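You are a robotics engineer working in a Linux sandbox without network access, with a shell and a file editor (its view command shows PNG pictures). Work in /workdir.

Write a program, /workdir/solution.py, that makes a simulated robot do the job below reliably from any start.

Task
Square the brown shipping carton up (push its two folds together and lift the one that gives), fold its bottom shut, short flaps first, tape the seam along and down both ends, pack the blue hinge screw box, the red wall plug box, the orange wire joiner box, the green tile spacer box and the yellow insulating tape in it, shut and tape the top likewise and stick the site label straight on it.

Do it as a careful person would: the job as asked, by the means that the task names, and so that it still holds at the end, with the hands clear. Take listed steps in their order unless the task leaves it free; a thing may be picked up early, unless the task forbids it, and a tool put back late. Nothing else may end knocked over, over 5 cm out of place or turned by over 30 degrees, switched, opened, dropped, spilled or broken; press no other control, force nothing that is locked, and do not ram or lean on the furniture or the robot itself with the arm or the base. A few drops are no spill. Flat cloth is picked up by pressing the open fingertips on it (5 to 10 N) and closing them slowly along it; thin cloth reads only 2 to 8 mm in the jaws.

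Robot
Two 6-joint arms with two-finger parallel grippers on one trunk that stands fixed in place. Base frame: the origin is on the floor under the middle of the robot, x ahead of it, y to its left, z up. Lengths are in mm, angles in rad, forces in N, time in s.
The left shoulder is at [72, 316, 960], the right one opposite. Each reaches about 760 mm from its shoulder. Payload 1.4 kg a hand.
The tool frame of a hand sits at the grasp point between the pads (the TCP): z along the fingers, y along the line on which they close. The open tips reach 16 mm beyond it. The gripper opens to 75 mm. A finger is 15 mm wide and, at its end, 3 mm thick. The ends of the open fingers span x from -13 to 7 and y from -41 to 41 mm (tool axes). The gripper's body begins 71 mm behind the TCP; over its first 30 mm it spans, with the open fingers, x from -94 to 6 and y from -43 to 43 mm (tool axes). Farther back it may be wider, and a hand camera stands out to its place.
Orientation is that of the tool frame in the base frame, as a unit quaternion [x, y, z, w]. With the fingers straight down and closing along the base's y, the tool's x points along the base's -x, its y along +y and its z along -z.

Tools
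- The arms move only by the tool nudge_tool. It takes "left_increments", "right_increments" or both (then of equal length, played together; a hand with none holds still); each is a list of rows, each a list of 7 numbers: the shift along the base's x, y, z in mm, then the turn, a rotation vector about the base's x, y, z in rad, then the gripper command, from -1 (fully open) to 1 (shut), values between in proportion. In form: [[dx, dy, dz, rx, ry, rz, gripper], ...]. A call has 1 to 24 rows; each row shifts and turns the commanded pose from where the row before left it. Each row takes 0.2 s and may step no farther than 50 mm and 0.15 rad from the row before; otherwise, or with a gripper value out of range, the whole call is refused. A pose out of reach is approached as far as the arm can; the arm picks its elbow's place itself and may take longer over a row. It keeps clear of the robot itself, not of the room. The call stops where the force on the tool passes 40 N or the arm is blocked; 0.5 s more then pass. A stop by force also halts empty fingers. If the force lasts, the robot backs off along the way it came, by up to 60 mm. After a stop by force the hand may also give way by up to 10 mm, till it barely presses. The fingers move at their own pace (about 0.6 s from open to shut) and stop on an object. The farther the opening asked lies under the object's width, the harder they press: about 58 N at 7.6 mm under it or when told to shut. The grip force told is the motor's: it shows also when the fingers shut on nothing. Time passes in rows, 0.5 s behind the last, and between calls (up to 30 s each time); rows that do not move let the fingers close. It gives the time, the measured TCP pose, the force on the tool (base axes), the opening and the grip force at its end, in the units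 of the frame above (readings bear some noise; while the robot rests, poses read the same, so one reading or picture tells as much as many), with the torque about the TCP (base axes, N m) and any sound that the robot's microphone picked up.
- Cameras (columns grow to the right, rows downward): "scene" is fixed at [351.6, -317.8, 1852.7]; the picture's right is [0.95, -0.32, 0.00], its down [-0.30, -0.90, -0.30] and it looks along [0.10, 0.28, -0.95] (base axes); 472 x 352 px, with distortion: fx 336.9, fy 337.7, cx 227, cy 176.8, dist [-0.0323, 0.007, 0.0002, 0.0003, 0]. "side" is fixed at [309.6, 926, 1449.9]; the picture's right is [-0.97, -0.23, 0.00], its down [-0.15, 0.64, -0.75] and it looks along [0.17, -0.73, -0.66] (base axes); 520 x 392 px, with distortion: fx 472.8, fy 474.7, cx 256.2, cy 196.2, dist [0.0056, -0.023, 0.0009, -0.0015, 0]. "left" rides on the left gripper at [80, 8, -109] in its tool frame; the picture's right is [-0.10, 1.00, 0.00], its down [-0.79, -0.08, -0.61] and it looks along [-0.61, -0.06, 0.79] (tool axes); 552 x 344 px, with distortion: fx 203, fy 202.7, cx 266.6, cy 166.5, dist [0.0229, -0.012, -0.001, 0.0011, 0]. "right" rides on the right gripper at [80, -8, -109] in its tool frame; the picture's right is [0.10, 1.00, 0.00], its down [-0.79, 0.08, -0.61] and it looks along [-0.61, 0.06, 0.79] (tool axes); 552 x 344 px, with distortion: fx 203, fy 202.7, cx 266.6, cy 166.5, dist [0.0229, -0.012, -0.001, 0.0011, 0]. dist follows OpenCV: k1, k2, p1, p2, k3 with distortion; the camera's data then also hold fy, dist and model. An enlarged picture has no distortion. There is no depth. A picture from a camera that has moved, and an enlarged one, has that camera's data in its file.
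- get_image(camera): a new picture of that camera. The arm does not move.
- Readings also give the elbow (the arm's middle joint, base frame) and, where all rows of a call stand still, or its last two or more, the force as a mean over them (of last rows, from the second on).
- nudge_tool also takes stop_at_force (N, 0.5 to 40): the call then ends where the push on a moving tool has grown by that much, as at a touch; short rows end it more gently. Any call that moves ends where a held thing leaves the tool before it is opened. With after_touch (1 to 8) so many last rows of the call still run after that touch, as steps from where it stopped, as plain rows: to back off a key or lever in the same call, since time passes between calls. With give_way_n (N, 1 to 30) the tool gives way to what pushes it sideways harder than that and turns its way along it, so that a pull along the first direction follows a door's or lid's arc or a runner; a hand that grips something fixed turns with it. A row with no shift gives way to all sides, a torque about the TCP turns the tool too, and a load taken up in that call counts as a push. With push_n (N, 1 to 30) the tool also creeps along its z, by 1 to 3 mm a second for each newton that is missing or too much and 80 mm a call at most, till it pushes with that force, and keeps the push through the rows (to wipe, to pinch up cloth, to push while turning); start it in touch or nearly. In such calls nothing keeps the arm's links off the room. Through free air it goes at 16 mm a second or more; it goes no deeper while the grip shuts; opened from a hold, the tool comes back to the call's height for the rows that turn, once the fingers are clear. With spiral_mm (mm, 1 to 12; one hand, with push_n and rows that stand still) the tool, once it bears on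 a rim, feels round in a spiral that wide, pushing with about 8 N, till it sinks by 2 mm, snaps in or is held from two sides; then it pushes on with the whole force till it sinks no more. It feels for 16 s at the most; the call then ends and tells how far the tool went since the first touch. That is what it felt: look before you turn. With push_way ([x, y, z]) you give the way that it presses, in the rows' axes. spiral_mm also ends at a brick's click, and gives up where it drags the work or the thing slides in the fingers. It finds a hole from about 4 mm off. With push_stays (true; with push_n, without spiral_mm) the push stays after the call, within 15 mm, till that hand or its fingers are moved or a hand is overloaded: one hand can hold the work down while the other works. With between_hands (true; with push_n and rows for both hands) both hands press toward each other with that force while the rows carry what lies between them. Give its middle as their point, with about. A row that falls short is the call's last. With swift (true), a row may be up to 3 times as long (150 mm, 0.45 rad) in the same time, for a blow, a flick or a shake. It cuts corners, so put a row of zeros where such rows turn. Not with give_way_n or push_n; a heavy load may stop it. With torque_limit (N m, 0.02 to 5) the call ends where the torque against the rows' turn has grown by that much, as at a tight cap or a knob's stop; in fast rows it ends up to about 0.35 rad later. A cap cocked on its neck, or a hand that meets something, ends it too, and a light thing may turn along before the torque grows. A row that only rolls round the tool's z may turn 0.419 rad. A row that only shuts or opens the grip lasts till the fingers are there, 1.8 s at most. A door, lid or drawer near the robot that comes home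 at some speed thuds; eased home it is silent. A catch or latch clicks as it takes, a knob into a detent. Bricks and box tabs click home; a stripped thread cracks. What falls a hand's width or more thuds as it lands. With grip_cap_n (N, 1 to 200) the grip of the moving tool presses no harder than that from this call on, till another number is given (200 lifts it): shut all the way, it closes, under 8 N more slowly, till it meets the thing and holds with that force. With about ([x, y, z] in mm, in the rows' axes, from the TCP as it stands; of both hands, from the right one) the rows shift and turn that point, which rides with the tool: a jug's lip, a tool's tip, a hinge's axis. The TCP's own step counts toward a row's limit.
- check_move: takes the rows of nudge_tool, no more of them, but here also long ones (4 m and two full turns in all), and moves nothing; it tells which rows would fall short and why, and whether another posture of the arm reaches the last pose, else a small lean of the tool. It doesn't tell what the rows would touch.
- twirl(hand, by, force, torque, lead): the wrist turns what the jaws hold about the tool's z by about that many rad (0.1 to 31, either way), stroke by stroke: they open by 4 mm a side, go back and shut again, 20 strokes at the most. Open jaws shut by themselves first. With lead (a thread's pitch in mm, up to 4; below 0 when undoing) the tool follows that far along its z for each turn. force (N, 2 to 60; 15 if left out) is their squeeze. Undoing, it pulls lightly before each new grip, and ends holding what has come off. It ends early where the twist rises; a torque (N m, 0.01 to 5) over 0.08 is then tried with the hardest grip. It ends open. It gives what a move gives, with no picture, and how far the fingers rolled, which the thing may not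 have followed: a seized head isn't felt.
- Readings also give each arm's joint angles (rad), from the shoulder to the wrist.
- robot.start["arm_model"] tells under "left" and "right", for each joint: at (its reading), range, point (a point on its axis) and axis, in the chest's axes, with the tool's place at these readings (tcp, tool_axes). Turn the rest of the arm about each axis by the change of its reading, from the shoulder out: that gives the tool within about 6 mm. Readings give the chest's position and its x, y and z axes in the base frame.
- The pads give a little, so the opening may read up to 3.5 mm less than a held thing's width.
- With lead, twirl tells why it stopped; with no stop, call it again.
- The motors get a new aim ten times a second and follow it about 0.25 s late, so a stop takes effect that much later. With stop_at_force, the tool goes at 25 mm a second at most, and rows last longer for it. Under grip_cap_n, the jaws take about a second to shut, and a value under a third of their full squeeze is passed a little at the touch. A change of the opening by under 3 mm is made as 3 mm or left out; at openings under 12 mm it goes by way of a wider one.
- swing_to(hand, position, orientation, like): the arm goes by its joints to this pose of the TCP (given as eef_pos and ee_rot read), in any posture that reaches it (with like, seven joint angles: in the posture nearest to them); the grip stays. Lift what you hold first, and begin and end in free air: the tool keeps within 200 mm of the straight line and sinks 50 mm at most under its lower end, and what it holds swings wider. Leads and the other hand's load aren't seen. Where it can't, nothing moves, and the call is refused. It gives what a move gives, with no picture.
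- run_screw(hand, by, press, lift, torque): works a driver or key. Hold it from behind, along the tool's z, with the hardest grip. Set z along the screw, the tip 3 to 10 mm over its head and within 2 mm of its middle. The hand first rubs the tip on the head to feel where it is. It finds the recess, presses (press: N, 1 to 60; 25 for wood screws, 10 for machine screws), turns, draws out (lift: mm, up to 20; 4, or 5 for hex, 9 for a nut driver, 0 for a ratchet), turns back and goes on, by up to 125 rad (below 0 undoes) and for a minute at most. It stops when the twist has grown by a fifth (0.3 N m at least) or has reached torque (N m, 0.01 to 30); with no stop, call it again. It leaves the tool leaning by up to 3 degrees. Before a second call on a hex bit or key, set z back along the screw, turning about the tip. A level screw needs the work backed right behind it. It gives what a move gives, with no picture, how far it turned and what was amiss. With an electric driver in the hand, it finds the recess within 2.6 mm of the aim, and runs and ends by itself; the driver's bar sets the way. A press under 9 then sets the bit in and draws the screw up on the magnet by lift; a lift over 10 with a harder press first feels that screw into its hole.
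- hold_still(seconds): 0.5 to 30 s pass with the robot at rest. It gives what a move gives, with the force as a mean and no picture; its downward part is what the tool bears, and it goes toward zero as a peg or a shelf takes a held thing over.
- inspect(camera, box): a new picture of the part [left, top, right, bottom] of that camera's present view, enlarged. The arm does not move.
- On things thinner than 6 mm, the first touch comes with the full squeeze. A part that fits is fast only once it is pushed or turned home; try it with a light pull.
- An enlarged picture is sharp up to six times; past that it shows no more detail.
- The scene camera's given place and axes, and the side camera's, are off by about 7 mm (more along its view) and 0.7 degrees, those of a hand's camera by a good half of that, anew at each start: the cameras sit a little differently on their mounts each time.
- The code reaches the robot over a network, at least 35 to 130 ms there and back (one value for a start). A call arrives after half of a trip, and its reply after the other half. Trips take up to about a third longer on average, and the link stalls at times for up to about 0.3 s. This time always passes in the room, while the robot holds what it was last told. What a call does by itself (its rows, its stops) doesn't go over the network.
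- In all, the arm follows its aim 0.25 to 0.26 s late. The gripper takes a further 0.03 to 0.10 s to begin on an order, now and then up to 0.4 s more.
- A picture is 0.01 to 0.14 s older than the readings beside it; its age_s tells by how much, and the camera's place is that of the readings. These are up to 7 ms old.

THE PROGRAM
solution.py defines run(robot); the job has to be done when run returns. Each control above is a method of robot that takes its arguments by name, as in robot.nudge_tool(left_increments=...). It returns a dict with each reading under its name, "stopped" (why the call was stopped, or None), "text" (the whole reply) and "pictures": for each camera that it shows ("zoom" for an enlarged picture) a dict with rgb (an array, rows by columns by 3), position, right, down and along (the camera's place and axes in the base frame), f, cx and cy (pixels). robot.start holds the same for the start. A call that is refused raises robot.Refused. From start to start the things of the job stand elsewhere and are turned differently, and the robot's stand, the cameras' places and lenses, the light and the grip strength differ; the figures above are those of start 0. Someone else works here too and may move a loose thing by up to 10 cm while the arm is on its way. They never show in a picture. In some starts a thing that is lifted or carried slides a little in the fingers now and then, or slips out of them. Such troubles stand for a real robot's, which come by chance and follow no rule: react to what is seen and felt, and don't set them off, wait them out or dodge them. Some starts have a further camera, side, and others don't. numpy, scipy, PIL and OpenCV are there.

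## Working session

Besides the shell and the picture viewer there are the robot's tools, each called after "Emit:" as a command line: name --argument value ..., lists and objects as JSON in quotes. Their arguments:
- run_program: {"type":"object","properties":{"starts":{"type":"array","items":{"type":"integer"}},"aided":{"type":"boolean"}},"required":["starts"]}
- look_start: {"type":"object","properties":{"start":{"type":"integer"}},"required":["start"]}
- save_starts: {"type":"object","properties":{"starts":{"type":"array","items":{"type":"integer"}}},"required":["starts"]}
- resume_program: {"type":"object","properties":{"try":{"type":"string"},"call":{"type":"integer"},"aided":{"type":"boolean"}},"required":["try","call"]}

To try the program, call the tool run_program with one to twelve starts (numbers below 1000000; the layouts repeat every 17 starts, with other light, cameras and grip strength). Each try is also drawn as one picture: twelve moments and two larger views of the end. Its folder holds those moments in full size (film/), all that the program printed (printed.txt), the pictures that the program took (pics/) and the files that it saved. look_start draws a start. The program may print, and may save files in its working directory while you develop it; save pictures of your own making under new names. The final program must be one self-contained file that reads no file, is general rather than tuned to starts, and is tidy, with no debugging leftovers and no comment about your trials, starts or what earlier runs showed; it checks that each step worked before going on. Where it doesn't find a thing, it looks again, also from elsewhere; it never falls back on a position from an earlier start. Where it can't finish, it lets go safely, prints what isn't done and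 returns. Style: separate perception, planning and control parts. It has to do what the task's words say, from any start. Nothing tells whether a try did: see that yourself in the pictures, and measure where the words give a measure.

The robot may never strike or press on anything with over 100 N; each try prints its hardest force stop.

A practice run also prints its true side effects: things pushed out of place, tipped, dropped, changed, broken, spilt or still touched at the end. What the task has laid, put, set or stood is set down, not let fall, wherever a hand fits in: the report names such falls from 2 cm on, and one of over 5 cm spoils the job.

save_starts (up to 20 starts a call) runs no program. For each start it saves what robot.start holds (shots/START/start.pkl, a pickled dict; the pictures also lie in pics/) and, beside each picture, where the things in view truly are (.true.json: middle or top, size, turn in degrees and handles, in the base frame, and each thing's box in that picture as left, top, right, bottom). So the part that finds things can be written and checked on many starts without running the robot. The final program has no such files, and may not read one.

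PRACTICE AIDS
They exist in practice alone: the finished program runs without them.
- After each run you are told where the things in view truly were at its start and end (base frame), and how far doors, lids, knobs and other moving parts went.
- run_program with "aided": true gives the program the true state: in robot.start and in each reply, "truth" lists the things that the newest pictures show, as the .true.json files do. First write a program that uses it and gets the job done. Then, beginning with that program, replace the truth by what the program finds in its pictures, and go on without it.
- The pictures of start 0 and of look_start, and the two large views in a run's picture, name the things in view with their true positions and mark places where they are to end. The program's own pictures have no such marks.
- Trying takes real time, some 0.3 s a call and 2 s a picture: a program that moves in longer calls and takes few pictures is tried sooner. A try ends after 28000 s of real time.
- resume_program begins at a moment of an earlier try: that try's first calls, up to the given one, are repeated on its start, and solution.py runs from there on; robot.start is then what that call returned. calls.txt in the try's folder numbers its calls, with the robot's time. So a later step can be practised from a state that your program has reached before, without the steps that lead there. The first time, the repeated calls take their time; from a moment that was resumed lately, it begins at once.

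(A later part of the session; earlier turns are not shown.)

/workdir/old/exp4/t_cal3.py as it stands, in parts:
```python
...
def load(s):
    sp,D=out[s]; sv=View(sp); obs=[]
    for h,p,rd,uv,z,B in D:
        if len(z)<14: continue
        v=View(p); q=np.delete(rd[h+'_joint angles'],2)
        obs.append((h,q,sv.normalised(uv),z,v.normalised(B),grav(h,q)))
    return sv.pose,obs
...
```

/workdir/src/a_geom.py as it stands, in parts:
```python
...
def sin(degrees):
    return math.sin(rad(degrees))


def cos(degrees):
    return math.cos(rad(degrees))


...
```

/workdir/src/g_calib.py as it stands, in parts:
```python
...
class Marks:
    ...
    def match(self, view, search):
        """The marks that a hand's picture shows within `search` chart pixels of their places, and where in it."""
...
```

```bash
cd /workdir && sed -n 1,187p src/z_dev.py | grep -n "hist\|def \|truth" | head -50; sed -n 85,128p src/n_work.py
```

```text
9:def log(*a):
11:def fmt(v, k=0): return '(' + ' '.join('%.*f' % (k, x) for x in v) + ')'
12:def cfmt(c): return 'none' if c is None else '%s%s y%.1f s%.0f %s' % ('L' if c.lying else 'S', fmt(c[:2]), c.yaw, c.shear, fmt(c.upper))
13:def where():
18:def true_carton(T, top):
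32:    def __init__(self, robot):
34:        self.n = self.moved_at = 0; self.truth = {}; self.w = None; self.shown = ''; self.hist = []; self.busy = False
36:    def _take(self, r):
37:        for t in r.get('truth', []): self.truth[t['name'].replace('brown shipping ', '')] = dict(t, n=self.n)
38:    def top(self):
39:        T = self.truth
41:    def carton(self, top=None): return true_carton(self.truth, self.top() if top is None else top)
42:    def __getattr__(self, name):
44:        def call(**kw):
49:            self.hist.append((self.n, name, at, kw, {k: v for k, v in r.items() if k != 'pictures'}))
57:                c = self.carton(); t = self.truth.get('carton')
62:    def snap(self, name, cam='side', at=None, size=520):
72:def _dump(obj, name):
74:        def persistent_id(self, o):
78:    def enc(o):
91:def _load(name, robot=None):
93:    def dec(o):
103:def _key(r): return '%.1f_%d' % (r['time_s'], round(1000 * sum(abs(x) for h in HANDS for x in r[h + '_joint angles'])))
106:def _pic(self, camera, points=None):
108:    _dump(dict(view=v, truth=SPY.truth, balls=self.hidden(), tools={h: self.body.read(h) for h in HANDS}, room=SPY.w.room, guesses=SPY.w.guesses,
113:def fit_carton(*a, **k):
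116:def _see_carton(self, guesses, *a, **k):
129:def _moved(self, goals, **k):
141:def require(c, why):
144:def report_things(w):
145:    T = SPY.truth; s = []
154:def after_step(w, i):
156:def before_all(w): pass
157:def _traced(i, step):
158:    def act(w):
159:        _dump((i, SPY.moved_at, w, SPY.truth, SPY.cams), 'ck_%s.pkl' % _key(w.arms.reply))
165:def run(robot):
170:        first, SPY.n, w, T, SPY.cams = _load(found[0], SPY); SPY.truth = dict(T, **SPY.truth); SPY.moved_at = SPY.n; log('resumed from', found[0])
181:        w.stand_back(); _dump((min(LAST_STEP, i) + 1, SPY.moved_at, w, SPY.truth, SPY.cams), 'ck_%s.pkl' % _key(w.arms.reply))
187:    pickle.dump(SPY.hist, open('hist.pkl', 'wb'))
        return self.room.carton

    def recover(self):
        """Forgets what has slipped from the fingers, lets go of what is not carried, and stands back."""
        arms = self.arms
        arms.wait(0.5)
        arms.load = {hand: load if arms.width(hand) > 10 else None for hand, load in arms.load.items()}
        for hand in HANDS:
            with contextlib.suppress(Trouble):
                if joint_margin(arms.joints(hand)) < 0:
                    arms.unlock(hand)
                else:
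                    arms.go(hand, arms.read(hand), loose=True)
        arms.grip({hand: min(75, arms.width(hand) + 15) for hand in HANDS if not arms.load[hand] and arms.width(hand) > 1})
        for hand in sorted(HANDS, key=lambda hand: -arms.read(hand).p[2]):
            with contextlib.suppress(Trouble):
                if self.space(hand).clearance(arms.joints(hand)) < 12:
                    arms.go(hand, self.space(hand).way_out(arms.read(hand)), step=15, loose=True)
        self.stand_back()

    def carry_out(self, step):
        """Does a step unless it is done, checks it, and tries again where it did not work."""
        complaint = None
        for attempt in range(step.tries + 1):
            try:
                if complaint:
                    self.recover()
                if step.done(self):
                    return
                if attempt < step.tries:
                    complaint, self.attempt = None, attempt
                    step.act(self)
            except GivenUp:
                raise
            except Trouble as trouble:
                complaint = str(trouble)
        raise GivenUp(complaint or '%s did not work' % step.name)

    def try_out(self, step):
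        """For a step that the job can go on without for now."""
        try:
            self.carry_out(step)
        except Trouble:
            self.recover()
```

```bash
cd /workdir && for d in $(ls -d runs/07[0-9]_* runs/08*); do f=$d/log.txt; [ -f $f ] || continue; r=$(grep -c "tape_right_half:10 " $f); l=$(grep -c "tape_left_half:10 " $f); n=$(grep "^== 10\|^== 25" $f | awk '{print $2}' | sort | uniq -c | awk '{printf "%s:%s ",$2,$1}'); [ "$r" != 0 ] && echo -n "$(basename $d | sed 's/start//') R$r L$l ${n}i$(grep -c INJECTED $f) | "; done; echo; python3 - <<'E'
import pickle
H=pickle.load(open('/workdir/runs/084_start52/hist.pkl','rb'))
for n,name,at,kw,r in H:
    if n in (327,329):
        print(n,name,at,[k for k in r if k!='text'])
        for t in r.get('truth',[]):
            if 'gun' in t['name'] or 'carton' in t['name']: print(t)
E
```

```text
072_10 R1 L1 10:1 i0 | 072_3 R1 L1 10:1 i0 | 072_5 R1 L1 10:1 i0 | 076_10 R4 L1 10:4 i0 | 076_11 R4 L1 10:4 i0 | 076_13 R4 L1 10:4 i0 | 076_14 R4 L1 10:4 i0 | 076_15 R4 L1 10:4 i0 | 076_16 R3 L1 10:4 i0 | 076_4 R3 L2 10:1 25:2 i0 | 076_5 R1 L1 10:1 25:4 i0 | 076_7 R4 L1 10:4 i0 | 076_8 R4 L1 10:4 i0 | 076_9 R2 L1 10:2 i0 | 078_22 R2 L3 10:1 25:2 i1 | 078_24 R1 L1 10:1 25:4 i1 | 078_25 R2 L2 10:1 25:1 i0 | 078_26 R2 L2 10:1 25:1 i0 | 078_27 R2 L3 10:1 25:3 i1 | 078_28 R2 L2 10:1 25:1 i0 | 078_29 R1 L1 10:1 25:4 i0 | 078_30 R1 L1 10:1 25:4 i1 | 078_31 R1 L1 10:1 i0 | 078_32 R2 L3 10:2 25:1 i0 | 078_33 R2 L3 10:1 25:2 i0 | 081_35 R3 L2 10:1 25:3 i1 | 081_36 R2 L2 10:1 25:1 i0 | 081_38 R2 L2 10:1 25:1 i0 | 081_39 R1 L1 10:1 i0 | 081_40 R3 L3 10:3 25:3 i1 | 081_41 R2 L2 10:1 25:2 i1 | 081_42 R2 L2 10:1 25:2 i1 | 081_43 R2 L2 10:1 25:1 i0 | 081_44 R2 L2 10:1 25:2 i1 | 081_45 R2 L2 10:1 25:1 i0 | 083_41 R1 L1 25:2 i1 |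 084_34 R2 L2 10:1 25:2 i1 | 084_35 R2 L4 10:1 25:2 i1 | 084_37 R2 L3 10:1 25:2 i1 | 084_39 R2 L1 10:1 25:2 i1 | 084_46 R2 L1 10:1 25:2 i1 | 084_47 R1 L0 10:2 i0 | 084_48 R2 L2 10:1 25:2 i1 | 084_49 R2 L1 10:1 25:2 i1 | 084_50 R2 L2 10:1 25:1 i1 | 084_51 R2 L2 10:1 25:1 i0 | 084_52 R4 L1 10:4 i0 | 084_53 R2 L3 10:1 25:2 i1 | 
327 nudge_tool tape_right_half:10 ['stopped', 'time_s', 'left_eef_pos', 'left_ee_rot', 'left_wrist_force', 'left_torque', 'left_grip_width', 'left_grip_force', 'left_joint angles', 'left_elbow', 'right_eef_pos', 'right_ee_rot', 'right_wrist_force', 'right_torque', 'right_grip_width', 'right_grip_force', 'right_joint angles', 'right_elbow', "right joints allow a turn about the tool's z of", 'chest position', 'chest axes', 'heard', 'truth']
{'name': 'brown shipping carton', 'centre': [359.0, -36.0, 876.0], 'size': [240.0, 101.0, 4.0], 'yaw': -91.0, 'tilt': 90, 'foot_top_z': [826.0, 927.0]}
{'name': 'brown shipping carton inside', 'top': [445.0, -36.0, 921.0], 'size': [228.0, 158.0], 'yaw': -91.0}
{'name': 'brown shipping carton left bottom flap', 'centre': [445.0, 40.0, 923.0], 'handles': [[471.0, 4.0, 923.0]], 'moves': 'turns', 'axis': [1.0, -0.04, 0.0], 'pivot': [447.0, 83.0, 923.0], 'now': 90.0, 'shut_open': [90.0, 0.0]}
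{'name': 'brown shipping carton left wall', 'centre': [447.0, 83.0, 876.0], 'moves': 'turns', 'axis': [0.0, 0.0, 1.0], 'pivot': [532.0, 78.0, 876.0], 'now': 88.3, 'shut_open': [90.0, 0.0]}
{'name': 'brown shipping carton back bottom flap', 'centre': [489.0, -42.0, 927.0], 'handles': [[454.0, -80.0, 927.0]], 'moves': 'turns', 'axis': [-0.01, -1.0, 0.0], 'pivot': [532.0, -42.0, 927.0], 'now': 90.3, 'shut_open': [90.0, 0.0]}
{'name': 'brown shipping carton front bottom flap', 'centre': [402.0, -36.0, 927.0], 'handles': [[437.0, 3.0, 927.0]], 'moves': 'turns', 'axis': [0.01, 1.0, 0.0], 'pivot': [359.0, -36.0, 927.0], 'now': 90.3, 'shut_open': [90.0, 0.0]}
{'name': 'brown shipping carton back wall', 'centre': [532.0, -42.0, 876.0], 'moves': 'turns', 'axis': [0.0, 0.0, 1.0], 'pivot': [529.0, -162.0, 876.0], 'now': 91.7, 'shut_open': [90.0, 0.0]}
{'name': 'red tape gun', 'centre': [440.0, -94.0, 1070.0], 'size': [307.0, 125.0, 58.0], 'yaw': 90.0, 'tilt': 90, 'foot_top_z': [923.0, 1217.0], 'handles': [[440.0, -177.0, 1117.0]]}
{'name': 'brown shipping carton right bottom flap', 'centre': [446.0, -117.0, 923.0], 'handles': [[420.0, -82.0, 923.0]], 'moves': 'turns', 'axis': [-1.0, 0.04, 0.0], 'pivot': [444.0, -161.0, 923.0], 'now': 90.0, 'shut_open': [90.0, 0.0]}
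{'name': 'brown shipping carton left top flap', 'centre': [446.0, 82.0, 786.0], 'handles': [[446.0, 81.0, 752.0]], 'moves': 'turns', 'axis': [-1.0, 0.04, 0.0], 'pivot': [447.0, 83.0, 830.0], 'now': 1.3, 'shut_open': [90.0, 0.0]}
329 nudge_tool tape_right_half:11 ['stopped', 'time_s', 'left_eef_pos', 'left_ee_rot', 'left_wrist_force', 'left_torque', 'left_grip_width', 'left_grip_force', 'left_joint angles', 'left_elbow', 'right_eef_pos', 'right_ee_rot', 'right_wrist_force', 'right_torque', 'right_grip_width', 'right_grip_force', 'right_joint angles', 'right_elbow', "right joints allow a turn about the tool's z of", 'chest position', 'chest axes', 'heard', 'truth']
{'name': 'brown shipping carton', 'centre': [359.0, -36.0, 876.0], 'size': [240.0, 101.0, 4.0], 'yaw': -91.0, 'tilt': 90, 'foot_top_z': [826.0, 927.0]}
{'name': 'brown shipping carton inside', 'top': [445.0, -36.0, 921.0], 'size': [228.0, 158.0], 'yaw': -91.0}
{'name': 'brown shipping carton left bottom flap', 'centre': [445.0, 40.0, 923.0], 'handles': [[471.0, 4.0, 923.0]], 'moves': 'turns', 'axis': [1.0, -0.04, 0.0], 'pivot': [447.0, 83.0, 923.0], 'now': 90.0, 'shut_open': [90.0, 0.0]}
{'name': 'brown shipping carton left wall', 'centre': [447.0, 83.0, 876.0], 'moves': 'turns', 'axis': [0.0, 0.0, 1.0], 'pivot': [532.0, 78.0, 876.0], 'now': 88.3, 'shut_open': [90.0, 0.0]}
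{'name': 'brown shipping carton back bottom flap', 'centre': [489.0, -42.0, 927.0], 'handles': [[454.0, -80.0, 927.0]], 'moves': 'turns', 'axis': [-0.01, -1.0, 0.0], 'pivot': [532.0, -42.0, 927.0], 'now': 90.3, 'shut_open': [90.0, 0.0]}
{'name': 'brown shipping carton front bottom flap', 'centre': [402.0, -36.0, 927.0], 'handles': [[437.0, 3.0, 927.0]], 'moves': 'turns', 'axis': [0.01, 1.0, 0.0], 'pivot': [359.0, -36.0, 927.0], 'now': 90.3, 'shut_open': [90.0, 0.0]}
{'name': 'brown shipping carton back wall', 'centre': [532.0, -42.0, 876.0], 'moves': 'turns', 'axis': [0.0, 0.0, 1.0], 'pivot': [529.0, -162.0, 876.0], 'now': 91.7, 'shut_open': [90.0, 0.0]}
{'name': 'red tape gun', 'centre': [438.0, -231.0, 1060.0], 'size': [307.0, 125.0, 58.0], 'yaw': 93.0, 'tilt': 92, 'foot_top_z': [923.0, 1197.0], 'handles': [[441.0, -319.0, 1097.0]]}
{'name': 'brown shipping carton right bottom flap', 'centre': [446.0, -118.0, 923.0], 'handles': [[420.0, -82.0, 923.0]], 'moves': 'turns', 'axis': [-1.0, 0.04, 0.0], 'pivot': [444.0, -161.0, 923.0], 'now': 90.0, 'shut_open': [90.0, 0.0]}
{'name': 'brown shipping carton left top flap', 'centre': [447.0, 82.0, 786.0], 'handles': [[447.0, 81.0, 752.0]], 'moves': 'turns', 'axis': [-1.0, 0.04, 0.0], 'pivot': [447.0, 83.0, 830.0], 'now': 1.3, 'shut_open': [90.0, 0.0]}
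```

```bash
cd /workdir && cat > exp/t45.py <<'E'
import pickle,glob,re,numpy as np
from scipy.optimize import least_squares
from scipy.spatial.transform import Rotation as Ro
def roller(g):
    C=np.array(g['centre']);H=np.array(g['handles'][0])
    best=None
    for r0 in (90,-90):
        def R(v): return Ro.from_euler('ZYX',v,degrees=True).as_matrix()
        def f(v):
            M=R(v); d=(v[0]-g['yaw']+90)%180-90
            return np.r_[M@[95.5,16,0]-(C-H),2*d,2*(np.degrees(np.arccos(M[2,2]))-g['tilt'])]
        s=least_squares(f,[90,40,r0])
        if best is None or s.cost<best.cost: best=s
    return C+R(best.x)@[142.5,-50,0],best.cost
rows=[]
for d in sorted(glob.glob('runs/078*')+glob.glob('runs/08[14]*')):
    try: H=pickle.load(open(d+'/hist.pkl','rb'))
    except Exception: continue
    cur=None
    for n,name,at,kw,r in H:
        m=re.match(r'tape_(right|left)_half:(\d+)',at)
        if not m or name!='nudge_tool': continue
        half,k=m[1],int(m[2])
        ks={'right':(9,10,11,13,14),'left':(8,10,11,14,15)}[half]
        if k not in ks: continue
        T={t['name']:t for t in r.get('truth',[])}
        g=T.get('red tape gun'); c=T.get('brown shipping carton inside')
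        if k==ks[0]:
            cur=dict(run=d[5:].replace('start',''),half=half,n=n,off={},F={},heard={}); rows.append(cur); continue
        if not g or not c or 'handles' not in g or cur is None: continue
        p,cost=roller(g); yaw=np.radians(c['yaw']%180-90); top=np.array(c['top'])
        cur['off'][k]=(p-top)[:2]@[np.cos(yaw),np.sin(yaw)]; cur['F'][k]=r['right_wrist_force'][2 if k in ((10,11) if half=='right' else (14,15)) else 1]; cur['heard'][k]=str(r.get('heard'))
for half in ('right','left'):
    R=[r for r in rows if r['half']==half and len(r['off'])==4]
    O=np.array([list(r['off'].values()) for r in R]); F=np.array([list(r['F'].values()) for r in R])
    print(half,len(R),'median',np.median(O,0).round(1),'sd',O.std(0).round(1),'F',np.median(F,0).round(1),F.std(0).round(1))
    for r in R:
        again=[q for q in rows if q['run']==r['run'] and q['half']==half and 0<q['n']-r['n']<135]
        odd=any('snap' in h for h in r['heard'].values()) or any('rip' not in h for h in r['heard'].values())
        if again or odd: print(' ',r['run'],r['n'],'AGAIN' if again else '     ',np.round(list(r['off'].values())),np.round(list(r['F'].values())),[('s' if 'snap' in h else '')+('r' if 'rip' in h else '') for h in r['heard'].values()])
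E
python3 exp/t45.py
```

```text
right 62 median [-1.7 -2.7 -1.3  0.4] sd [5.7 6.4 6.5 6.5] F [ 3.4  1.4 -5.6 -5.6] [1.  1.  1.  0.6]
  078_22 667       [3. 6. 9. 9.] [ 3.  2. -6. -6.] ['r', 'r', 'r', 'sr']
  078_25 689       [ 1. -1.  7.  8.] [ 3.  1. -6. -6.] ['r', 'r', 'r', 'sr']
  078_26 794       [4. 5. 8. 9.] [ 3.  1. -6. -6.] ['r', 'r', 'r', 'sr']
  078_27 723       [-10. -11.   1.   5.] [ 4.  2. -6. -6.] ['r', 'r', 'r', 'sr']
  078_32 797       [5. 2. 3. 2.] [ 3.  1. -5. -6.] ['r', 'r', 'r', 'sr']
  081_36 686       [ 7.  8. 10. 13.] [ 4.  2. -4. -6.] ['r', 'r', 'r', 'sr']
  081_38 718       [0. 4. 3. 3.] [ 3.  0. -6. -5.] ['r', 'r', 'r', 'sr']
  081_42 708       [-0.  1.  5.  5.] [ 4.  4. -6. -7.] ['r', 'r', 'r', 'sr']
  081_45 668       [-10.  -9.  -2.   3.] [ 3.  1. -6. -6.] ['r', 'r', 'r', 'sr']
  084_34 863       [1. 1. 0. 3.] [ 2.  2. -5. -5.] ['r', 'r', 'r', 'sr']
  084_37 745       [2. 1. 5. 4.] [ 5.  1. -6. -6.] ['r', 'r', 'r', 'sr']
  084_48 695       [-1. -2.  1.  4.] [ 4.  1. -5. -6.] ['r', 'r', 'r', 'sr']
  084_52 325 AGAIN [ -5. -12.  -8.  -5.] [ 2. -0. -6. -6.] ['r', 'sr', 'r', 'r']
  084_52 441 AGAIN [-23. -24. -18. -14.] [ 5.  1. -7. -6.] ['', '', '', 'r']
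  084_52 544 AGAIN [-21. -28. -26. -22.] [ 4.  3. -7. -6.] ['', '', '', '']
  084_52 632       [-12. -22. -12. -10.] [ 4.  3. -4. -5.] ['r', 'sr', 'r', 'r']
left 57 median [-0.8 -0.1 -4.7 -1.3] sd [5.9 6.3 8.4 7.4] F [7.8 3.2 3.8 3.7] [3.2 2.6 1.9 1. ]
  078_22 306       [  2.   2.   2. -12.] [2. 6. 4. 5.] ['', 'r', 'r', 'r']
  078_22 806       [ -9.  -9. -17.  -1.] [ 8.  9. -2.  3.] ['r', 'sr', 'r', 'r']
  078_24 302       [  1.   2. -20.  -5.] [3. 2. 3. 5.] ['', 'r', 'r', 'r']
  078_25 306       [  1.   7. -10.   3.] [6. 3. 0. 2.] ['', 'r', 'r', 'r']
  078_25 719       [ -4.  -2. -12.  -0.] [3. 2. 4. 4.] ['r', 'sr', 'r', 'r']
  078_26 315       [-0. -0. -1.  4.] [9. 4. 1. 4.] ['', 'r', 'r', 'r']
  078_26 822       [ 0. -1.  1.  3.] [11.  4.  5.  4.] ['r', 'sr', 'r', 'r']
  078_27 298       [ -7.  -7. -26.  -6.] [10.  2.  4.  5.] ['', 'r', 'r', 'r']
  078_27 755 AGAIN [-14. -14. -15. -12.] [8. 3. 4. 4.] ['r', 'r', 'r', 'sr']
  078_28 313       [ -3.   1. -18.  -1.] [8. 5. 2. 4.] ['', 'r', 'r', 'r']
  078_29 385       [ 2.  3. -1.  2.] [10.  6.  5.  6.] ['', 'r', 'r', 'r']
  078_31 319       [3. 7. 4. 4.] [ 4. 11.  0.  2.] ['', 'r', 'r', 'r']
  078_32 333 AGAIN [10. 10. 15. 12.] [11.  8.  5.  5.] ['', 'r', '', 'sr']
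  078_32 433       [-5. -7. -3. -3.] [10.  3.  5.  5.] ['', 'r', 'r', 'r']
  078_33 295       [ 0. -0. -2. -0.] [8. 3. 3. 4.] ['', 'r', 'r', 'r']
  078_33 769 AGAIN [ 9.  7. 14. 14.] [8. 4. 5. 4.] ['r', 'sr', '', '']
  081_36 716       [ 3.  4. -7.  7.] [3. 3. 3. 3.] ['r', 'sr', 'r', 'r']
  081_40 1007 AGAIN [ -6.  -5. -22.  -6.] [ 7.  3. -0.  4.] ['r', 'sr', '', 'sr']
  081_40 1103       [ -4.  -4. -18.  -3.] [9. 4. 6. 4.] ['r', 'sr', 'r', 'r']
  081_43 735       [-5. -4. -3.  2.] [8. 3. 5. 5.] ['sr', 'sr', 'r', 'r']
  081_44 962       [ -9.  -9.  -7. -25.] [ 1. -1.  4.  4.] ['sr', 'r', 'r', 'r']
  084_34 409       [  2.   2. -11.   2.] [11.  1.  3.  2.] ['', 'r', 'r', 'r']
  084_34 990       [ -6. -11. -20.  -5.] [8. 8. 6. 4.] ['sr', 'sr', 'r', 'r']
  084_37 345       [  4.   4. -13.   0.] [8. 2. 4. 3.] ['', 'r', 'r', 'r']
  084_48 330       [ 0.  0. -5.  0.] [9. 2. 6. 4.] ['', 'r', 'r', 'r']
  084_48 810       [-14. -12.  -7.  -3.] [2. 2. 4. 3.] ['sr', 'sr', 'r', 'r']
  084_50 319       [ 1.  0. -1.  2.] [ 3. -1.  4.  3.] ['', 'r', 'r', 'r']
  084_53 362       [  4.   3.   0. -19.] [4. 0. 1. 4.] ['', 'r', 'r', 'r']
  084_53 895       [ -6.  -8. -20.  -1.] [ 4.  3. -1.  4.] ['r', 'sr', 'r', 'r']
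```

```bash
cd /workdir && sed -n 1,62p src/h_eyes.py; sed -n 60,117p src/d_camera.py; sed -n '/^def find_gun/,/^def tape_cells/p' src/e_find.py | head -90
```

```text
# ======================================================================================
# PERCEPTION: taking pictures
# ======================================================================================
class Eyes:
    """Takes pictures and finds the things in them. `body` tells where the arms are."""

    def __init__(self, robot, body):
        self.robot, self.body = robot, body
        self.lenses = {camera: View(robot.start['pictures'][camera]) for camera in ('scene', *HANDS)}
        self.scene = self.lenses['scene'].pose

    def place(self, camera):
        return self.scene if camera == 'scene' else self.body.read(camera) * self.body.model[camera].mount

    def picture(self, camera, points=None):
        """A camera's whole picture, or the part of it that holds the points, enlarged."""
        pose = self.place(camera)
        if points is None:
            return View(self.robot.get_image(camera=camera)['pictures'][camera], pose)
        box = self.lenses[camera].seen_from(pose).window(points)
        return View(self.robot.inspect(camera=camera, box=box)['pictures']['zoom'], pose)

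    def survey(self):
        """The scene camera's picture, then enlarged parts of it that cover the work."""
        tiles = [corners((340, 430, 0)) + (x, y, TABLE_Z) for x in (350, 650) for y in (400, -400, 0)]
        return [self.picture('scene', points) for points in [None] + tiles]

    def chart(self, camera, centre, reach, z=TABLE_Z):
        """A new chart of the surroundings of a point."""
        around = corners((2 * reach, 2 * reach, 0)) + (*centre[:2], z)
        view = self.picture(camera, around if camera == 'scene' else None)
        return Chart([view], around[0, :2], around[-1, :2], z, step=1.0)

    def hidden(self):
        """Balls round what of the robot may hide a thing from the scene camera."""
        return np.vstack([self.body.balls(hand) for hand in HANDS])

    def carton(self, guesses):
        """The carton in the likeliest of the states that it may be in; it is sought farther afield if none fits well."""
        hidden = self.hidden()

        def views(cartons, margin):
            points = np.vstack([box.corners() for carton in cartons for box in carton.boxes()])
            return [self.picture('scene', np.vstack([points + margin, points - margin]))]

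        close = views(guesses, 25)
        fits = [fit_carton(close, guess, hidden) for guess in guesses]
        carton, score = max(fits, key=lambda fit: fit[1] + 0.1 * (fit is fits[0] and fit[0].lying))
        if score < 1:
            elsewhere = search_carton(views(guesses, 110), guesses, hidden)
            carton, score = max((carton, score), fit_carton(views([elsewhere], 25), elsewhere, hidden, 10), key=lambda fit: fit[1])
        require(score > 0.8, 'the carton is not to be made out')
        return carton

    def held_gun(self):
        """The tape gun in the frame of the hand that shows it, or None."""
        tool = self.body.read('right')
        middle = tool * GUN_HELD * GUN_MASS_CENTRE
        pose, misfit = find_held_gun(self.chart('scene', middle, 190, middle[2]), tool * GUN_HELD)
        return tool.inv() * pose if misfit < 2 * WELL_SEEN else None

class Chart:
    """Pictures taken from one place, laid flat on a level: columns run along x and rows along y."""

    def __init__(self, views, low, high, z, step=1.25):
        self.eye, self.low, self.z, self.step = views[0].pose.p, np.array(low, float), z, step
        x, y = np.meshgrid(np.arange(low[0], high[0], step), np.arange(low[1], high[1], step))
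        self.points = np.dstack([x, y, np.full_like(x, z)])
        self.paint(views)

    def paint(self, views):
        self.rgb = np.zeros(self.points.shape, np.uint8)
        for view in views:
            colours, seen = view.sample(self.points)
            self.rgb[seen] = colours[seen]
        self.hsv = cv2.cvtColor(cv2.GaussianBlur(self.rgb, (0, 0), 0.8), cv2.COLOR_RGB2HSV).astype(np.int16)

    def coloured(self, low, high, saturation):
        hue = (self.hsv[..., 0] - low) % 180
        return (hue <= high - low) & (self.hsv[..., 1] >= saturation) & (self.hsv[..., 2] > 25)

    def patches(self, mask, least, close=3.0, thin=2.0):
        """Convex outlines (x, y) of the mask's patches of at least that area, the largest first."""
        mask = cv2.morphologyEx(mask.astype(np.uint8), cv2.MORPH_CLOSE, disc(close / self.step))
        cv2.drawContours(mask, cv2.findContours(mask, cv2.RETR_EXTERNAL, cv2.CHAIN_APPROX_SIMPLE)[0], -1, 1, cv2.FILLED)
        mask = cv2.morphologyEx(mask, cv2.MORPH_OPEN, disc(thin / self.step))
        hulls = [cv2.convexHull(c) for c in cv2.findContours(mask, cv2.RETR_EXTERNAL, cv2.CHAIN_APPROX_SIMPLE)[0]]
        hulls = [(self.low + self.step * h[:, 0]).astype(np.float32) for h in hulls]
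        return sorted((h for h in hulls if cv2.contourArea(h) >= least), key=cv2.contourArea, reverse=True)

    def shadow(self, points):
        """Where points in space show on the chart."""
        return self.eye[:2] + (points - self.eye)[..., :2] * ((self.z - self.eye[2]) / (points[..., 2:] - self.eye[2]))

    def fit(self, pairs, plane, yaws):
        """The pose, slid and turned in a plane, that lays each shape's outline on its patch, and the misfit in mm."""
        reach = [(patch @ DIRECTIONS.T).max(0) for _, patch in pairs]

        def place(x):
            return plane * level_pose(x[0], x[1], 0, x[2])

        def misfit(x):
            gaps = np.concatenate([(self.shadow(place(x) * shape) @ DIRECTIONS.T).max(0) - r for (shape, _), r in zip(pairs, reach)])
            return gaps - np.clip(np.median(gaps), -1.5, 1.5)

        x, y, _ = plane.inv() * (*pairs[0][1].mean(0), self.z)
        best = min((least_squares(misfit, [x, y, yaw], loss='cauchy') for yaw in yaws), key=lambda r: r.cost)
        return place(best.x), float(np.sqrt(np.mean(best.fun ** 2)))

    def overlay(self, outlines, agreements):
        """Paints convex shapes in space, each in a numbered colour, over one another; sums how well the chart agrees, and how well it could."""
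        shadows = [(self.shadow(points) - self.low) / self.step for _, points in outlines]
        low, high = np.clip([np.vstack(shadows).min(0), np.vstack(shadows).max(0) + 2], 0, self.rgb.shape[1::-1]).astype(int)
        painted = np.full((high - low)[::-1] + 1, 255, np.uint8)
        for (colour, _), shadow in zip(outlines, shadows):
            cv2.fillConvexPoly(painted, cv2.convexHull(np.round(16 * (shadow - low)).astype(np.int32)), colour, shift=4)
        spots = [agreement[low[1]:high[1], low[0]:high[0]][painted[:-1, :-1] == colour] for colour, agreement in enumerate(agreements)]
        return vec(*map(np.sum, spots)), vec(*map(len, spots))
def find_gun_by_hub(chart):
    """The gun that lies on its plate, by its red handle and its red hub, which may glare."""
    low, high, saturation = GUN_RED
    fits = []
    for share in (1, 0.7, 0.4):
        for handle, hub in itertools.permutations(chart.patches(chart.coloured(low, high, share * saturation), 1500, close=1.5)[:6], 2):
            way = np.subtract(cv2.minAreaRect(hub)[0], cv2.minAreaRect(handle)[0])
            if 0.7 < norm(way) / norm(HUB[:2]) < 1.6:
                pairs = [(corners(HANDLE_TOP), handle), (ring(HUB, HUB_RADIUS), hub)]
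                fits.append(chart.fit(pairs, Pose(GUN_Z * Z), [deg(math.atan2(way[1], way[0])) - 11]))
    return best_of(fits)


def gun_colours(chart):
    """How well each spot agrees with the gun's red and with its tape's brown; what is grey may be a finger in the way."""
    warmth = np.log((chart.rgb[..., 0] + 5.0) / (chart.rgb[..., 2] + 5.0))
    warmth = cv2.GaussianBlur(warmth - np.median(np.append(warmth[chart.coloured(8, 35, 30)], 0.25)), (0, 0), 0.8)
    other = np.where(warmth < -0.1, -0.25, -0.7) * chart.rgb.any(2)
    red = np.where(chart.coloured(*GUN_RED[:2], 60), 1.0, other)
    brown = np.where(chart.coloured(8, 24, 30), np.clip(5 * (warmth - 0.3), -0.7, 1), other)
    return [cv2.GaussianBlur(agreement, (0, 0), 1.5 / chart.step) for agreement in (red, brown)]


def gun_overlay(chart, colours, gun):
    """How much of its own colours the gun would cover on the chart, and how much it could."""
    eye = gun.inv() * chart.eye
    parts = sorted(GUN_PARTS, key=lambda part: np.sign(eye[2]) * 9 * part[1][:, 2].mean() - norm(part[1].mean(0) - eye))
    return np.dot(chart.overlay([(colour, gun * points) for colour, points in parts], colours), (1, 0.6))


def climb(score, steps, trials):
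    """The numbers, near zero, that score best; `steps` are the first steps to try."""
    simplex = np.vstack([np.zeros(len(steps)), np.diag(steps)])
    options = {'initial_simplex': simplex, 'xatol': 0.3, 'fatol': math.inf, 'maxfev': trials}
    return minimize(lambda x: -score(x), simplex[0], method='Nelder-Mead', options=options).x


def match_gun(chart, colours, starts):
    """Slides and turns the gun from the best starts till it covers the most of its colours. A start is a pose and the frame to move it in."""
    def covered(gun):
        return gun_overlay(chart, colours, gun)[0]

    def fit(gun, plane):
        def place(x):
            return plane * level_pose(x[0], x[1], 0, x[2]) * plane.inv() * gun

        return place(climb(lambda x: covered(place(x)), (12, 12, 6), 120))

    guns = [fit(*start) for start in sorted(starts, key=lambda start: -covered(start[0]))[:8]]
    for gun in sorted(guns, key=covered, reverse=True):
        share = covered(gun) / max(1, gun_overlay(chart, colours, gun)[1])
        if share > 0.4:
            return Sighting(gun, 10 * (1 - share))
    return NOT_SEEN


def find_fallen_gun(chart):
    """The gun in any way that it can rest on the table, starting from the red patches that may be its handle."""
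    colours, starts = gun_colours(chart), []
    for handle, turn, rest in itertools.product(chart.patches(colours[RED] > 0, 900, close=1.5)[:5], (0, 180), GUN_RESTS):
        middle = cv2.minAreaRect(handle)[0]
        gun = level_pose(*middle, 0, long_way(handle) + turn) * resting_gun(*rest)
        for _ in range(3):
            gun = gun.moved(np.append(middle - chart.shadow(gun.p), 0))
        starts.append((gun, Pose(gun * (60 * X))))
    return match_gun(chart, colours, starts)


def find_gun(chart):
    found = find_gun_by_hub(chart)
    return found if found.misfit < WELL_SEEN else best_of([found, find_fallen_gun(chart)])


def raised_guns(gun, eye):
    """Poses in which the gun's handle and its roll would show from the eye where they do now, but at other heights."""
    ends = gun * np.array([0 * X, HUB * (1, 1, 0)])
    for heights in itertools.product(range(20, 260, 25), repeat=2):
        handle, hub = eye + (ends - eye) * ((TABLE_Z + vec(*heights) - eye[2]) / (ends[:, 2] - eye[2]))[:, None]
        x, y, z = hub - handle
        for roll in range(0, 360, 45) if abs(norm(hub - handle) - norm(HUB[:2])) < 25 else ():
            yield Pose(handle, rot(Z, deg(math.atan2(y, x))) @ rot(Y, -deg(math.atan2(z, math.hypot(x, y)))) @ rot(X, roll) @ rot(Z, -12))


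def find_leaning_gun(charts):
    """The gun however it lies, even on something, from charts that are seen from different places."""
    colours = [gun_colours(chart) for chart in charts]

    def overlays(gun):
        return np.array([gun_overlay(*seen, gun) for seen in zip(charts, colours)]).T
```

```bash
cd /workdir && cat >> exp/t45.py <<'E'
print()
for half in ('right','left'):
  for top in (0,1):
    R=[r for r in rows if r['half']==half and len(r['off'])==4 and r['top']==top and not (r['run']=='084_52' and r['n']>400)]
    O=np.array([list(r['off'].values()) for r in R]); F=np.array([list(r['F'].values()) for r in R])
    print(half,'top' if top else 'bottom',len(R),'median',np.median(O,0).round(1),'mad',(1.48*np.median(abs(O-np.median(O,0)),0)).round(1),'F',np.median(F,0).round(1),F.std(0).round(1))
by={}
for r in rows:
    if len(r['off'])==4: by.setdefault(r['run'],{}).setdefault((r['half'],r['top']),np.median(list(r['off'].values())))
A=np.array([[v[k] for k in (('right',0),('left',0),('right',1),('left',1))] for v in by.values() if len(v)==4]); print(len(A)); print(np.corrcoef(A.T).round(2)); print(A.std(0).round(1))
E
sed -i "s/cur\['off'\]\[k\]=(p-top)/cur['top']=int(top[2]<900); cur['off'][k]=(p-top)/" exp/t45.py; python3 exp/t45.py | tail -11
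```

```text
right bottom 33 median [-3.7 -5.  -3.3 -2. ] mad [3.6 3.4 2.9 3. ] F [ 3.5  1.3 -5.3 -5.5] [1.1 1.  1.  0.5]
right top 26 median [1.  0.7 3.2 5. ] mad [2.  2.7 3.3 3.4] F [ 3.2  1.4 -5.7 -5.6] [0.9 0.9 1.  0.8]
left bottom 33 median [ 1.5  2.2 -3.5  0.5] mad [2.6 3.4 4.2 3.8] F [8.  3.3 4.1 3.9] [3.  2.6 1.5 1. ]
left top 24 median [-6.  -4.9 -7.6 -1.8] mad [3.7 4.4 7.6 3.3] F [7.6 3.2 3.6 3.5] [3.4 2.5 2.2 1. ]
21
[[1.   0.31 0.62 0.21]
 [0.31 1.   0.4  0.18]
 [0.62 0.4  1.   0.25]
 [0.21 0.18 0.25 1.  ]]
[2.5 3.5 4.4 5.2]
```

```bash
cd /workdir && cat exp/g13.py | head -50; for s in 35 39 46 49; do echo "#### $s"; awk '/^== /{on=($2==25)} on' runs/084_start$s/log.txt | grep -n "^== \|!!\|INJECT\|GUN\|CARRY\|PUSH\|thud\|stopped\|GAVE\|CHECK" | sed 's/ | S.*//' | cut -c1-150 | head -14; awk '/^== /{on=($2==25)} on' runs/084_start$s/log.txt | grep -B2 "INJECTED" | cut -c1-150; done
```

```text
def _gun_truth(tag):
    t = SPY.truth['red tape gun']; log('   GUN', tag, fmt(t['handles'][0]), 'yaw', t['yaw'], 'tilt', t['tilt'], 'fresh' if t['n'] >= SPY.n - 1 else 'old')
_cg, _pg, _sg = carry_gun, push_gun, sight_gun
def carry_gun(w, grip, opening, held, release, lying):
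    log('   CARRY', fmt(w.room.gun.inv() * grip.p), opening, 'roll', roll_of(w.room.gun), '->', fmt(lying.p), round(lying.yaw), roll_of(lying)); _cg(w, grip, opening, held, release, lying)
def push_gun(w, a, b, lying):
    log('   PUSH ->', fmt(lying.p)); _pg(w, a, b, lying)
def sight_gun(w):
    g = _sg(w); _gun_truth('seen %s %d r%d true' % (fmt(g.p), g.yaw, roll_of(g))); return g

_play = Arms.play; _INJ = {}
def _inject(self, aims, loose=False, **k):
    w = SPY.w
    if 'right' in aims and self.load['right'] and self.load['right'].weight > 3 and INJECT(w) and not _INJ.get('done'):
        rng = np.random.default_rng(int(abs(w.room.feeder.p[0]) * 1000))
        _INJ['rows'] = _INJ.get('rows', 0) + len(aims['right'][:24]); over = _INJ['rows'] - rng.integers(10, 260)
        if over > 0:
            _INJ['done'] = True; n = max(1, len(aims['right'][:24]) - over)
            _play(self, {h: p[:n] for h, p in aims.items()}, loose, **k); self.opening['right'] = 27
            try: _play(self, {h: (p[n:n + 2] or p[-1:]) for h, p in aims.items()}, True)
            finally: log('   INJECTED SLIP'); self.grip({'right': 0}, rows=3); SPY.snap('dropped', 'scene', at=vec(500, -200, 780), size=900); _gun_truth('dropped'); self.goal.update({h: self.read(h) for h in HANDS})
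            raise Trouble('injected slip')
    return _play(self, aims, loose, **k)
Arms.play = _inject
#### 35
1:== 25 taping the top (resume at 684, t=922)
4:   GUN seen (401 -352 769) 3 r0 true (401 -351 769) yaw 3.0 tilt 0 fresh
40:   INJECTED SLIP
42:   GUN dropped (450 147 1029) yaw 167.0 tilt 96 old
56:   !! TROUBLE at viewpoint:16 the right hand has no place to look from
57:   !! TROUBLE at viewpoint:16 the right hand has no place to look from
58:   !! TROUBLE at viewpoint:16 the right hand has no place to look from
59:   !! TROUBLE at viewpoint:16 the right hand has no place to look from
60:   !! TROUBLE at survey_gun:19 the tape gun is not to be made out
71:   !! TROUBLE at viewpoint:16 the right hand has no place to look from
74:   GUN seen (633 401 785) -133 r270 true (637 405 772) yaw -134.0 tilt 90 old
84:   !! TROUBLE at viewpoint:16 the right hand has no place to look from
85:   !! TROUBLE at viewpoint:16 the right hand has no place to look from
86:   !! TROUBLE at viewpoint:16 the right hand has no place to look from
#758 tape_left_half:10 R(462 141 1055) e(-2 -0 2) F(3 8 -2) w21.8
#760 tape_left_half:10 R(469 107 1064) e(5 -34 11) F(-0 -2 -1) w26.9
   INJECTED SLIP
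#### 39
1:== 25 taping the top (resume at 724, t=957)
4:   GUN seen (307 -398 769) 3 r0 true (301 -400 769) yaw 2.0 tilt 0 fresh
31:#783 measure_gun:3 R(496 -460 1042) e(45 53 68) F(-1 1 1) w0.0
46:   GUN seen (262 -139 762) -13 r180 true (254 -140 761) yaw -13.0 tilt 176 fresh
50:   CARRY (-45 0 -4) 62.0 roll 180 -> (440 -240 773) -30 270
70:   GUN seen (414 -236 778) -15 r270 true (407 -236 772) yaw -16.0 tilt 90 fresh
74:   CARRY (18 -4 0) 74.0 roll 270 -> (380 -360 769) 0 0
88:   INJECTED SLIP
90:   GUN dropped (373 -359 817) yaw 1.0 tilt 49 fresh
97:#924 sight_gun:2 R(489 -402 1138) e(3 -2 27) F(-0 0 -1) w74.9 heard: thud
101:   !! TROUBLE at viewpoint:16 the right hand has no place to look from
104:   GUN seen (682 -705 762) 49 r180 true (631 -684 760) yaw 62.0 tilt 111 old
116:   !! TROUBLE at viewpoint:16 the right hand has no place to look from
118:   !! TROUBLE at survey_gun:19 the tape gun is not to be made out
#906 carry_gun:9 R(405 -353 826) e(-1 -0 19) F(0 0 -4) w33.8
#908 carry_gun:9 R(407 -353 813) e(2 0 6) F(-0 -0 -3) w33.8
   INJECTED SLIP
#### 46
1:== 25 taping the top (resume at 768, t=1010)
7:   GUN seen (537 -281 769) -7 r0 true (527 -280 769) yaw -7.0 tilt 0 old
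37:   INJECTED SLIP
38:#849 tape_right_half:17 R(490 -397 1155) e(4 3 43) F(1 -0 0) w0.0 heard: thud, thud
39:   GUN dropped (479 -379 1092) yaw 29.0 tilt 79 old
53:   !! TROUBLE at survey_gun:5 the tape gun is not to be found
65:   !! TROUBLE at survey_gun:5 the tape gun is not to be found
77:   !! TROUBLE at survey_gun:5 the tape gun is not to be found
89:   !! TROUBLE at survey_gun:5 the tape gun is not to be found
101:   !! TROUBLE at survey_gun:5 the tape gun is not to be found
113:   !! TROUBLE at survey_gun:5 the tape gun is not to be found
125:   !! TROUBLE at survey_gun:5 the tape gun is not to be found
137:   !! TROUBLE at survey_gun:5 the tape gun is not to be found
149:   !! TROUBLE at survey_gun:5 the tape gun is not to be found
#845 tape_right_half:17 R(485 -382 1121) e(-1 18 10) F(2 -1 -2) w21.8
#847 tape_right_half:17 R(490 -396 1158) e(4 4 46) F(1 -0 1) w26.9
   INJECTED SLIP
#### 49
1:== 25 taping the top (resume at 622, t=843)
4:   GUN seen (434 -381 769) 0 r0 true (427 -382 769) yaw 0.0 tilt 0 fresh
33:#685 tape_left_half:6 w0.0 CHECK left hand would fall short: row 14 (row 14: the arm would meet the robot's body; short by 5.0 mm and 0.017 rad; no
37:#691 tape_left_half:9 w0.0 CHECK left hand would fall short: row 1 (row 1: the arm would meet the robot's body; short by 19.0 mm and 0.07 rad; no c
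45:   INJECTED SLIP
47:   GUN dropped (467 164 1056) yaw 129.0 tilt 94 old
60:#736 sweep:3 L(182 557 968) e(103 48 -46) F(-0 -2 -2) w74.6 heard: thud
67:   !! TROUBLE at survey_gun:5 the tape gun is not to be found
80:   !! TROUBLE at survey_gun:5 the tape gun is not to be found
92:   !! TROUBLE at survey_gun:5 the tape gun is not to be found
104:   !! TROUBLE at survey_gun:5 the tape gun is not to be found
116:   !! TROUBLE at survey_gun:5 the tape gun is not to be found
129:   !! TROUBLE at survey_gun:5 the tape gun is not to be found
141:   !! TROUBLE at survey_gun:5 the tape gun is not to be found
#702 recover:16 R(486 160 1078) e(-0 560 -33) F(2 4 -4) w21.8
#704 recover:16 R(531 127 1176) e(45 527 65) F(1 1 0) w26.8 | S(426 -25) y1.0 s2 (90 90 90 90)
   INJECTED SLIP
```

```bash
cd /workdir && for d in $(ls -d runs/0[5-8][0-9]_*); do f=$d/log.txt; [ -f $f ] || continue; grep "^#.*held thing left" $f | sed "s/^/$(basename $d | sed 's/start//') /; s/ e(.*) w/ w/; s/stopped in row/row/; s/(right hand.*//; s/(left hand.*/LEFT/" | cut -c1-120; done | head -50; awk '/^== /{on=($2==25)} on' runs/084_start49/log.txt | sed -n 28,46p | cut -c1-330
```

```text
063_0 #207 put_gun_back:7 R(496 -310 931) w7.4 row 13 
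069_3 #247 put_gun_back:9 R(531 -424 928) w16.5 row 24 
069_6 #383 take_gun:5 R(400 -353 1033) w7.2 row 4 
072_3 #330 put_gun_back:9 R(479 -417 907) w0.0 row 15 
074_15 #78 take_gun:5 R(482 -374 910) w0.0 row 16 
075_15 #82 take_gun:5 R(485 -376 914) w9.5 row 16 
075_16 #178 take_gun:5 R(436 -363 808) w9.3 row 5 
075_3 #126 take_gun:5 R(632 -402 1034) w0.0 row 10 
076_16 #583 carton:4 R(539 -386 1147) w0.0 | S(437 -4) y0.0 s-2 (90 90 90 90) row 5 
076_4 #836 put_gun_back:9 R(539 -253 925) w1.6 row 18 
076_5 #326 tape_left_half:18 R(491 -402 1159) w0.0 heard: thud row 8 
076_9 #408 tape_right_half:12 R(438 -365 1064) w0.0 | S(462 -16) y-2.0 s-2 (90 90 90 90) heard: thud row 13 
078_26 #434 pick_up:10 L(431 386 811) w37.2 row 5 LEFT
078_26 #494 set_down:6 L(496 396 817) w5.3 row 1 LEFT
078_26 #745 take_gun:7 R(473 -335 875) w14.5 row 11 
078_29 #680 pick_up:10 L(352 381 801) w45.2 row 5 LEFT
078_30 #754 measure_gun:2 R(451 -512 986) w0.0 heard: thud row 12 
078_33 #552 set_down:6 L(517 147 981) w22.1 row 9 LEFT
081_34 #241 take_gun:7 R(586 -307 1012) w0.0 row 5 
081_35 #716 take_gun:7 R(409 -351 853) w14.8 row 9 
081_35 #749 carton:4 R(491 -402 1158) w0.0 row 5 
081_35 #917 carry_gun:13 R(392 -332 820) w48.2 row 3 
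081_41 #1201 take_gun:7 R(407 -372 842) w0.0 row 8 
083_41 #841 take_gun:8 R(412 -388 836) w14.4 row 8 
083_41 #988 stick_label:10 R(313 -513 827) w0.0 row 1 
084_34 #592 pick_up:10 L(678 351 810) w33.6 row 6 LEFT
084_35 #531 pick_up:10 L(456 302 809) w26.9 row 5 LEFT
084_37 #250 take_gun:8 R(438 -425 823) w0.0 row 7 
084_39 #421 pick_up:10 L(286 339 798) w43.6 row 4 LEFT
084_39 #783 measure_gun:3 R(496 -460 1042) w0.0 | S(428 -16) y2.0 s2 (90 90 90 90) row 8 
084_47 #291 measure_gun:3 R(451 -512 984) w0.0 heard: thud row 12 
084_47 #397 take_gun:8 R(443 -378 1012) w0.0 row 7 
084_50 #916 carry_gun:13 R(450 -331 826) w47.8 row 3 
#676 tape_right_half:17 R(486 -399 1116) e(0 1 5) F(-0 -0 -2) w21.8
#678 carton:4 L(282 518 1064) e(-4 3 -5) F(-2 -1 -2) w59.7
   SEEN S(428 -17) y2.2 s2 (90 90 90 90)  TRUE S(424 -17) y2.0 s2 (90 90 90 90) fits (1.22 0.76) 2 1.22
#681 measure_gun:3 R(451 -510 977) e(1 3 3) F(-1 1 -3) w21.8
#684 tape_left_half:5 L(369 -21 904) e(-3 2 -2) F(-1 0 1) w59.7
#685 tape_left_half:6 w0.0 CHECK left hand would fall short: row 14 (row 14: the arm would meet the robot's body; short by 5.0 mm and 0.017 rad; no clear posture reaches the last pose
#686 tape_left_half:6 L(365 -19 871) e(-7 3 -6) F(-0 1 16) w58.2
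#688 tape_left_half:8 R(485 161 1052) e(21 -3 -1) F(2 4 -3) w21.8
#690 tape_left_half:8 R(465 164 1057) e(1 -1 4) F(-0 2 -4) w21.8
#691 tape_left_half:9 w0.0 CHECK left hand would fall short: row 1 (row 1: the arm would meet the robot's body; short by 19.0 mm and 0.07 rad; no clear posture reaches the last pose f
#692 wait:1
#694 recover:10 L(365 -19 876) e(-0 1 6) F(1 -3 0) w59.5
#696 recover:10 R(465 165 1061) e(0 1 5) F(-1 -2 -5) w21.8
#698 recover:11 L(366 -19 883) e(1 0 12) F(1 -1 1) w74.4
#700 recover:15 L(362 -15 927) e(-4 5 -5) F(-0 -1 1) w74.6
#702 recover:16 R(486 160 1078) e(-0 560 -33) F(2 4 -4) w21.8
#704 recover:16 R(531 127 1176) e(45 527 65) F(1 1 0) w26.8 | S(426 -25) y1.0 s2 (90 90 90 90)
   INJECTED SLIP
#706 recover:16 R(532 127 1173) e(46 527 62) F(0 -0 0) w0.0
```

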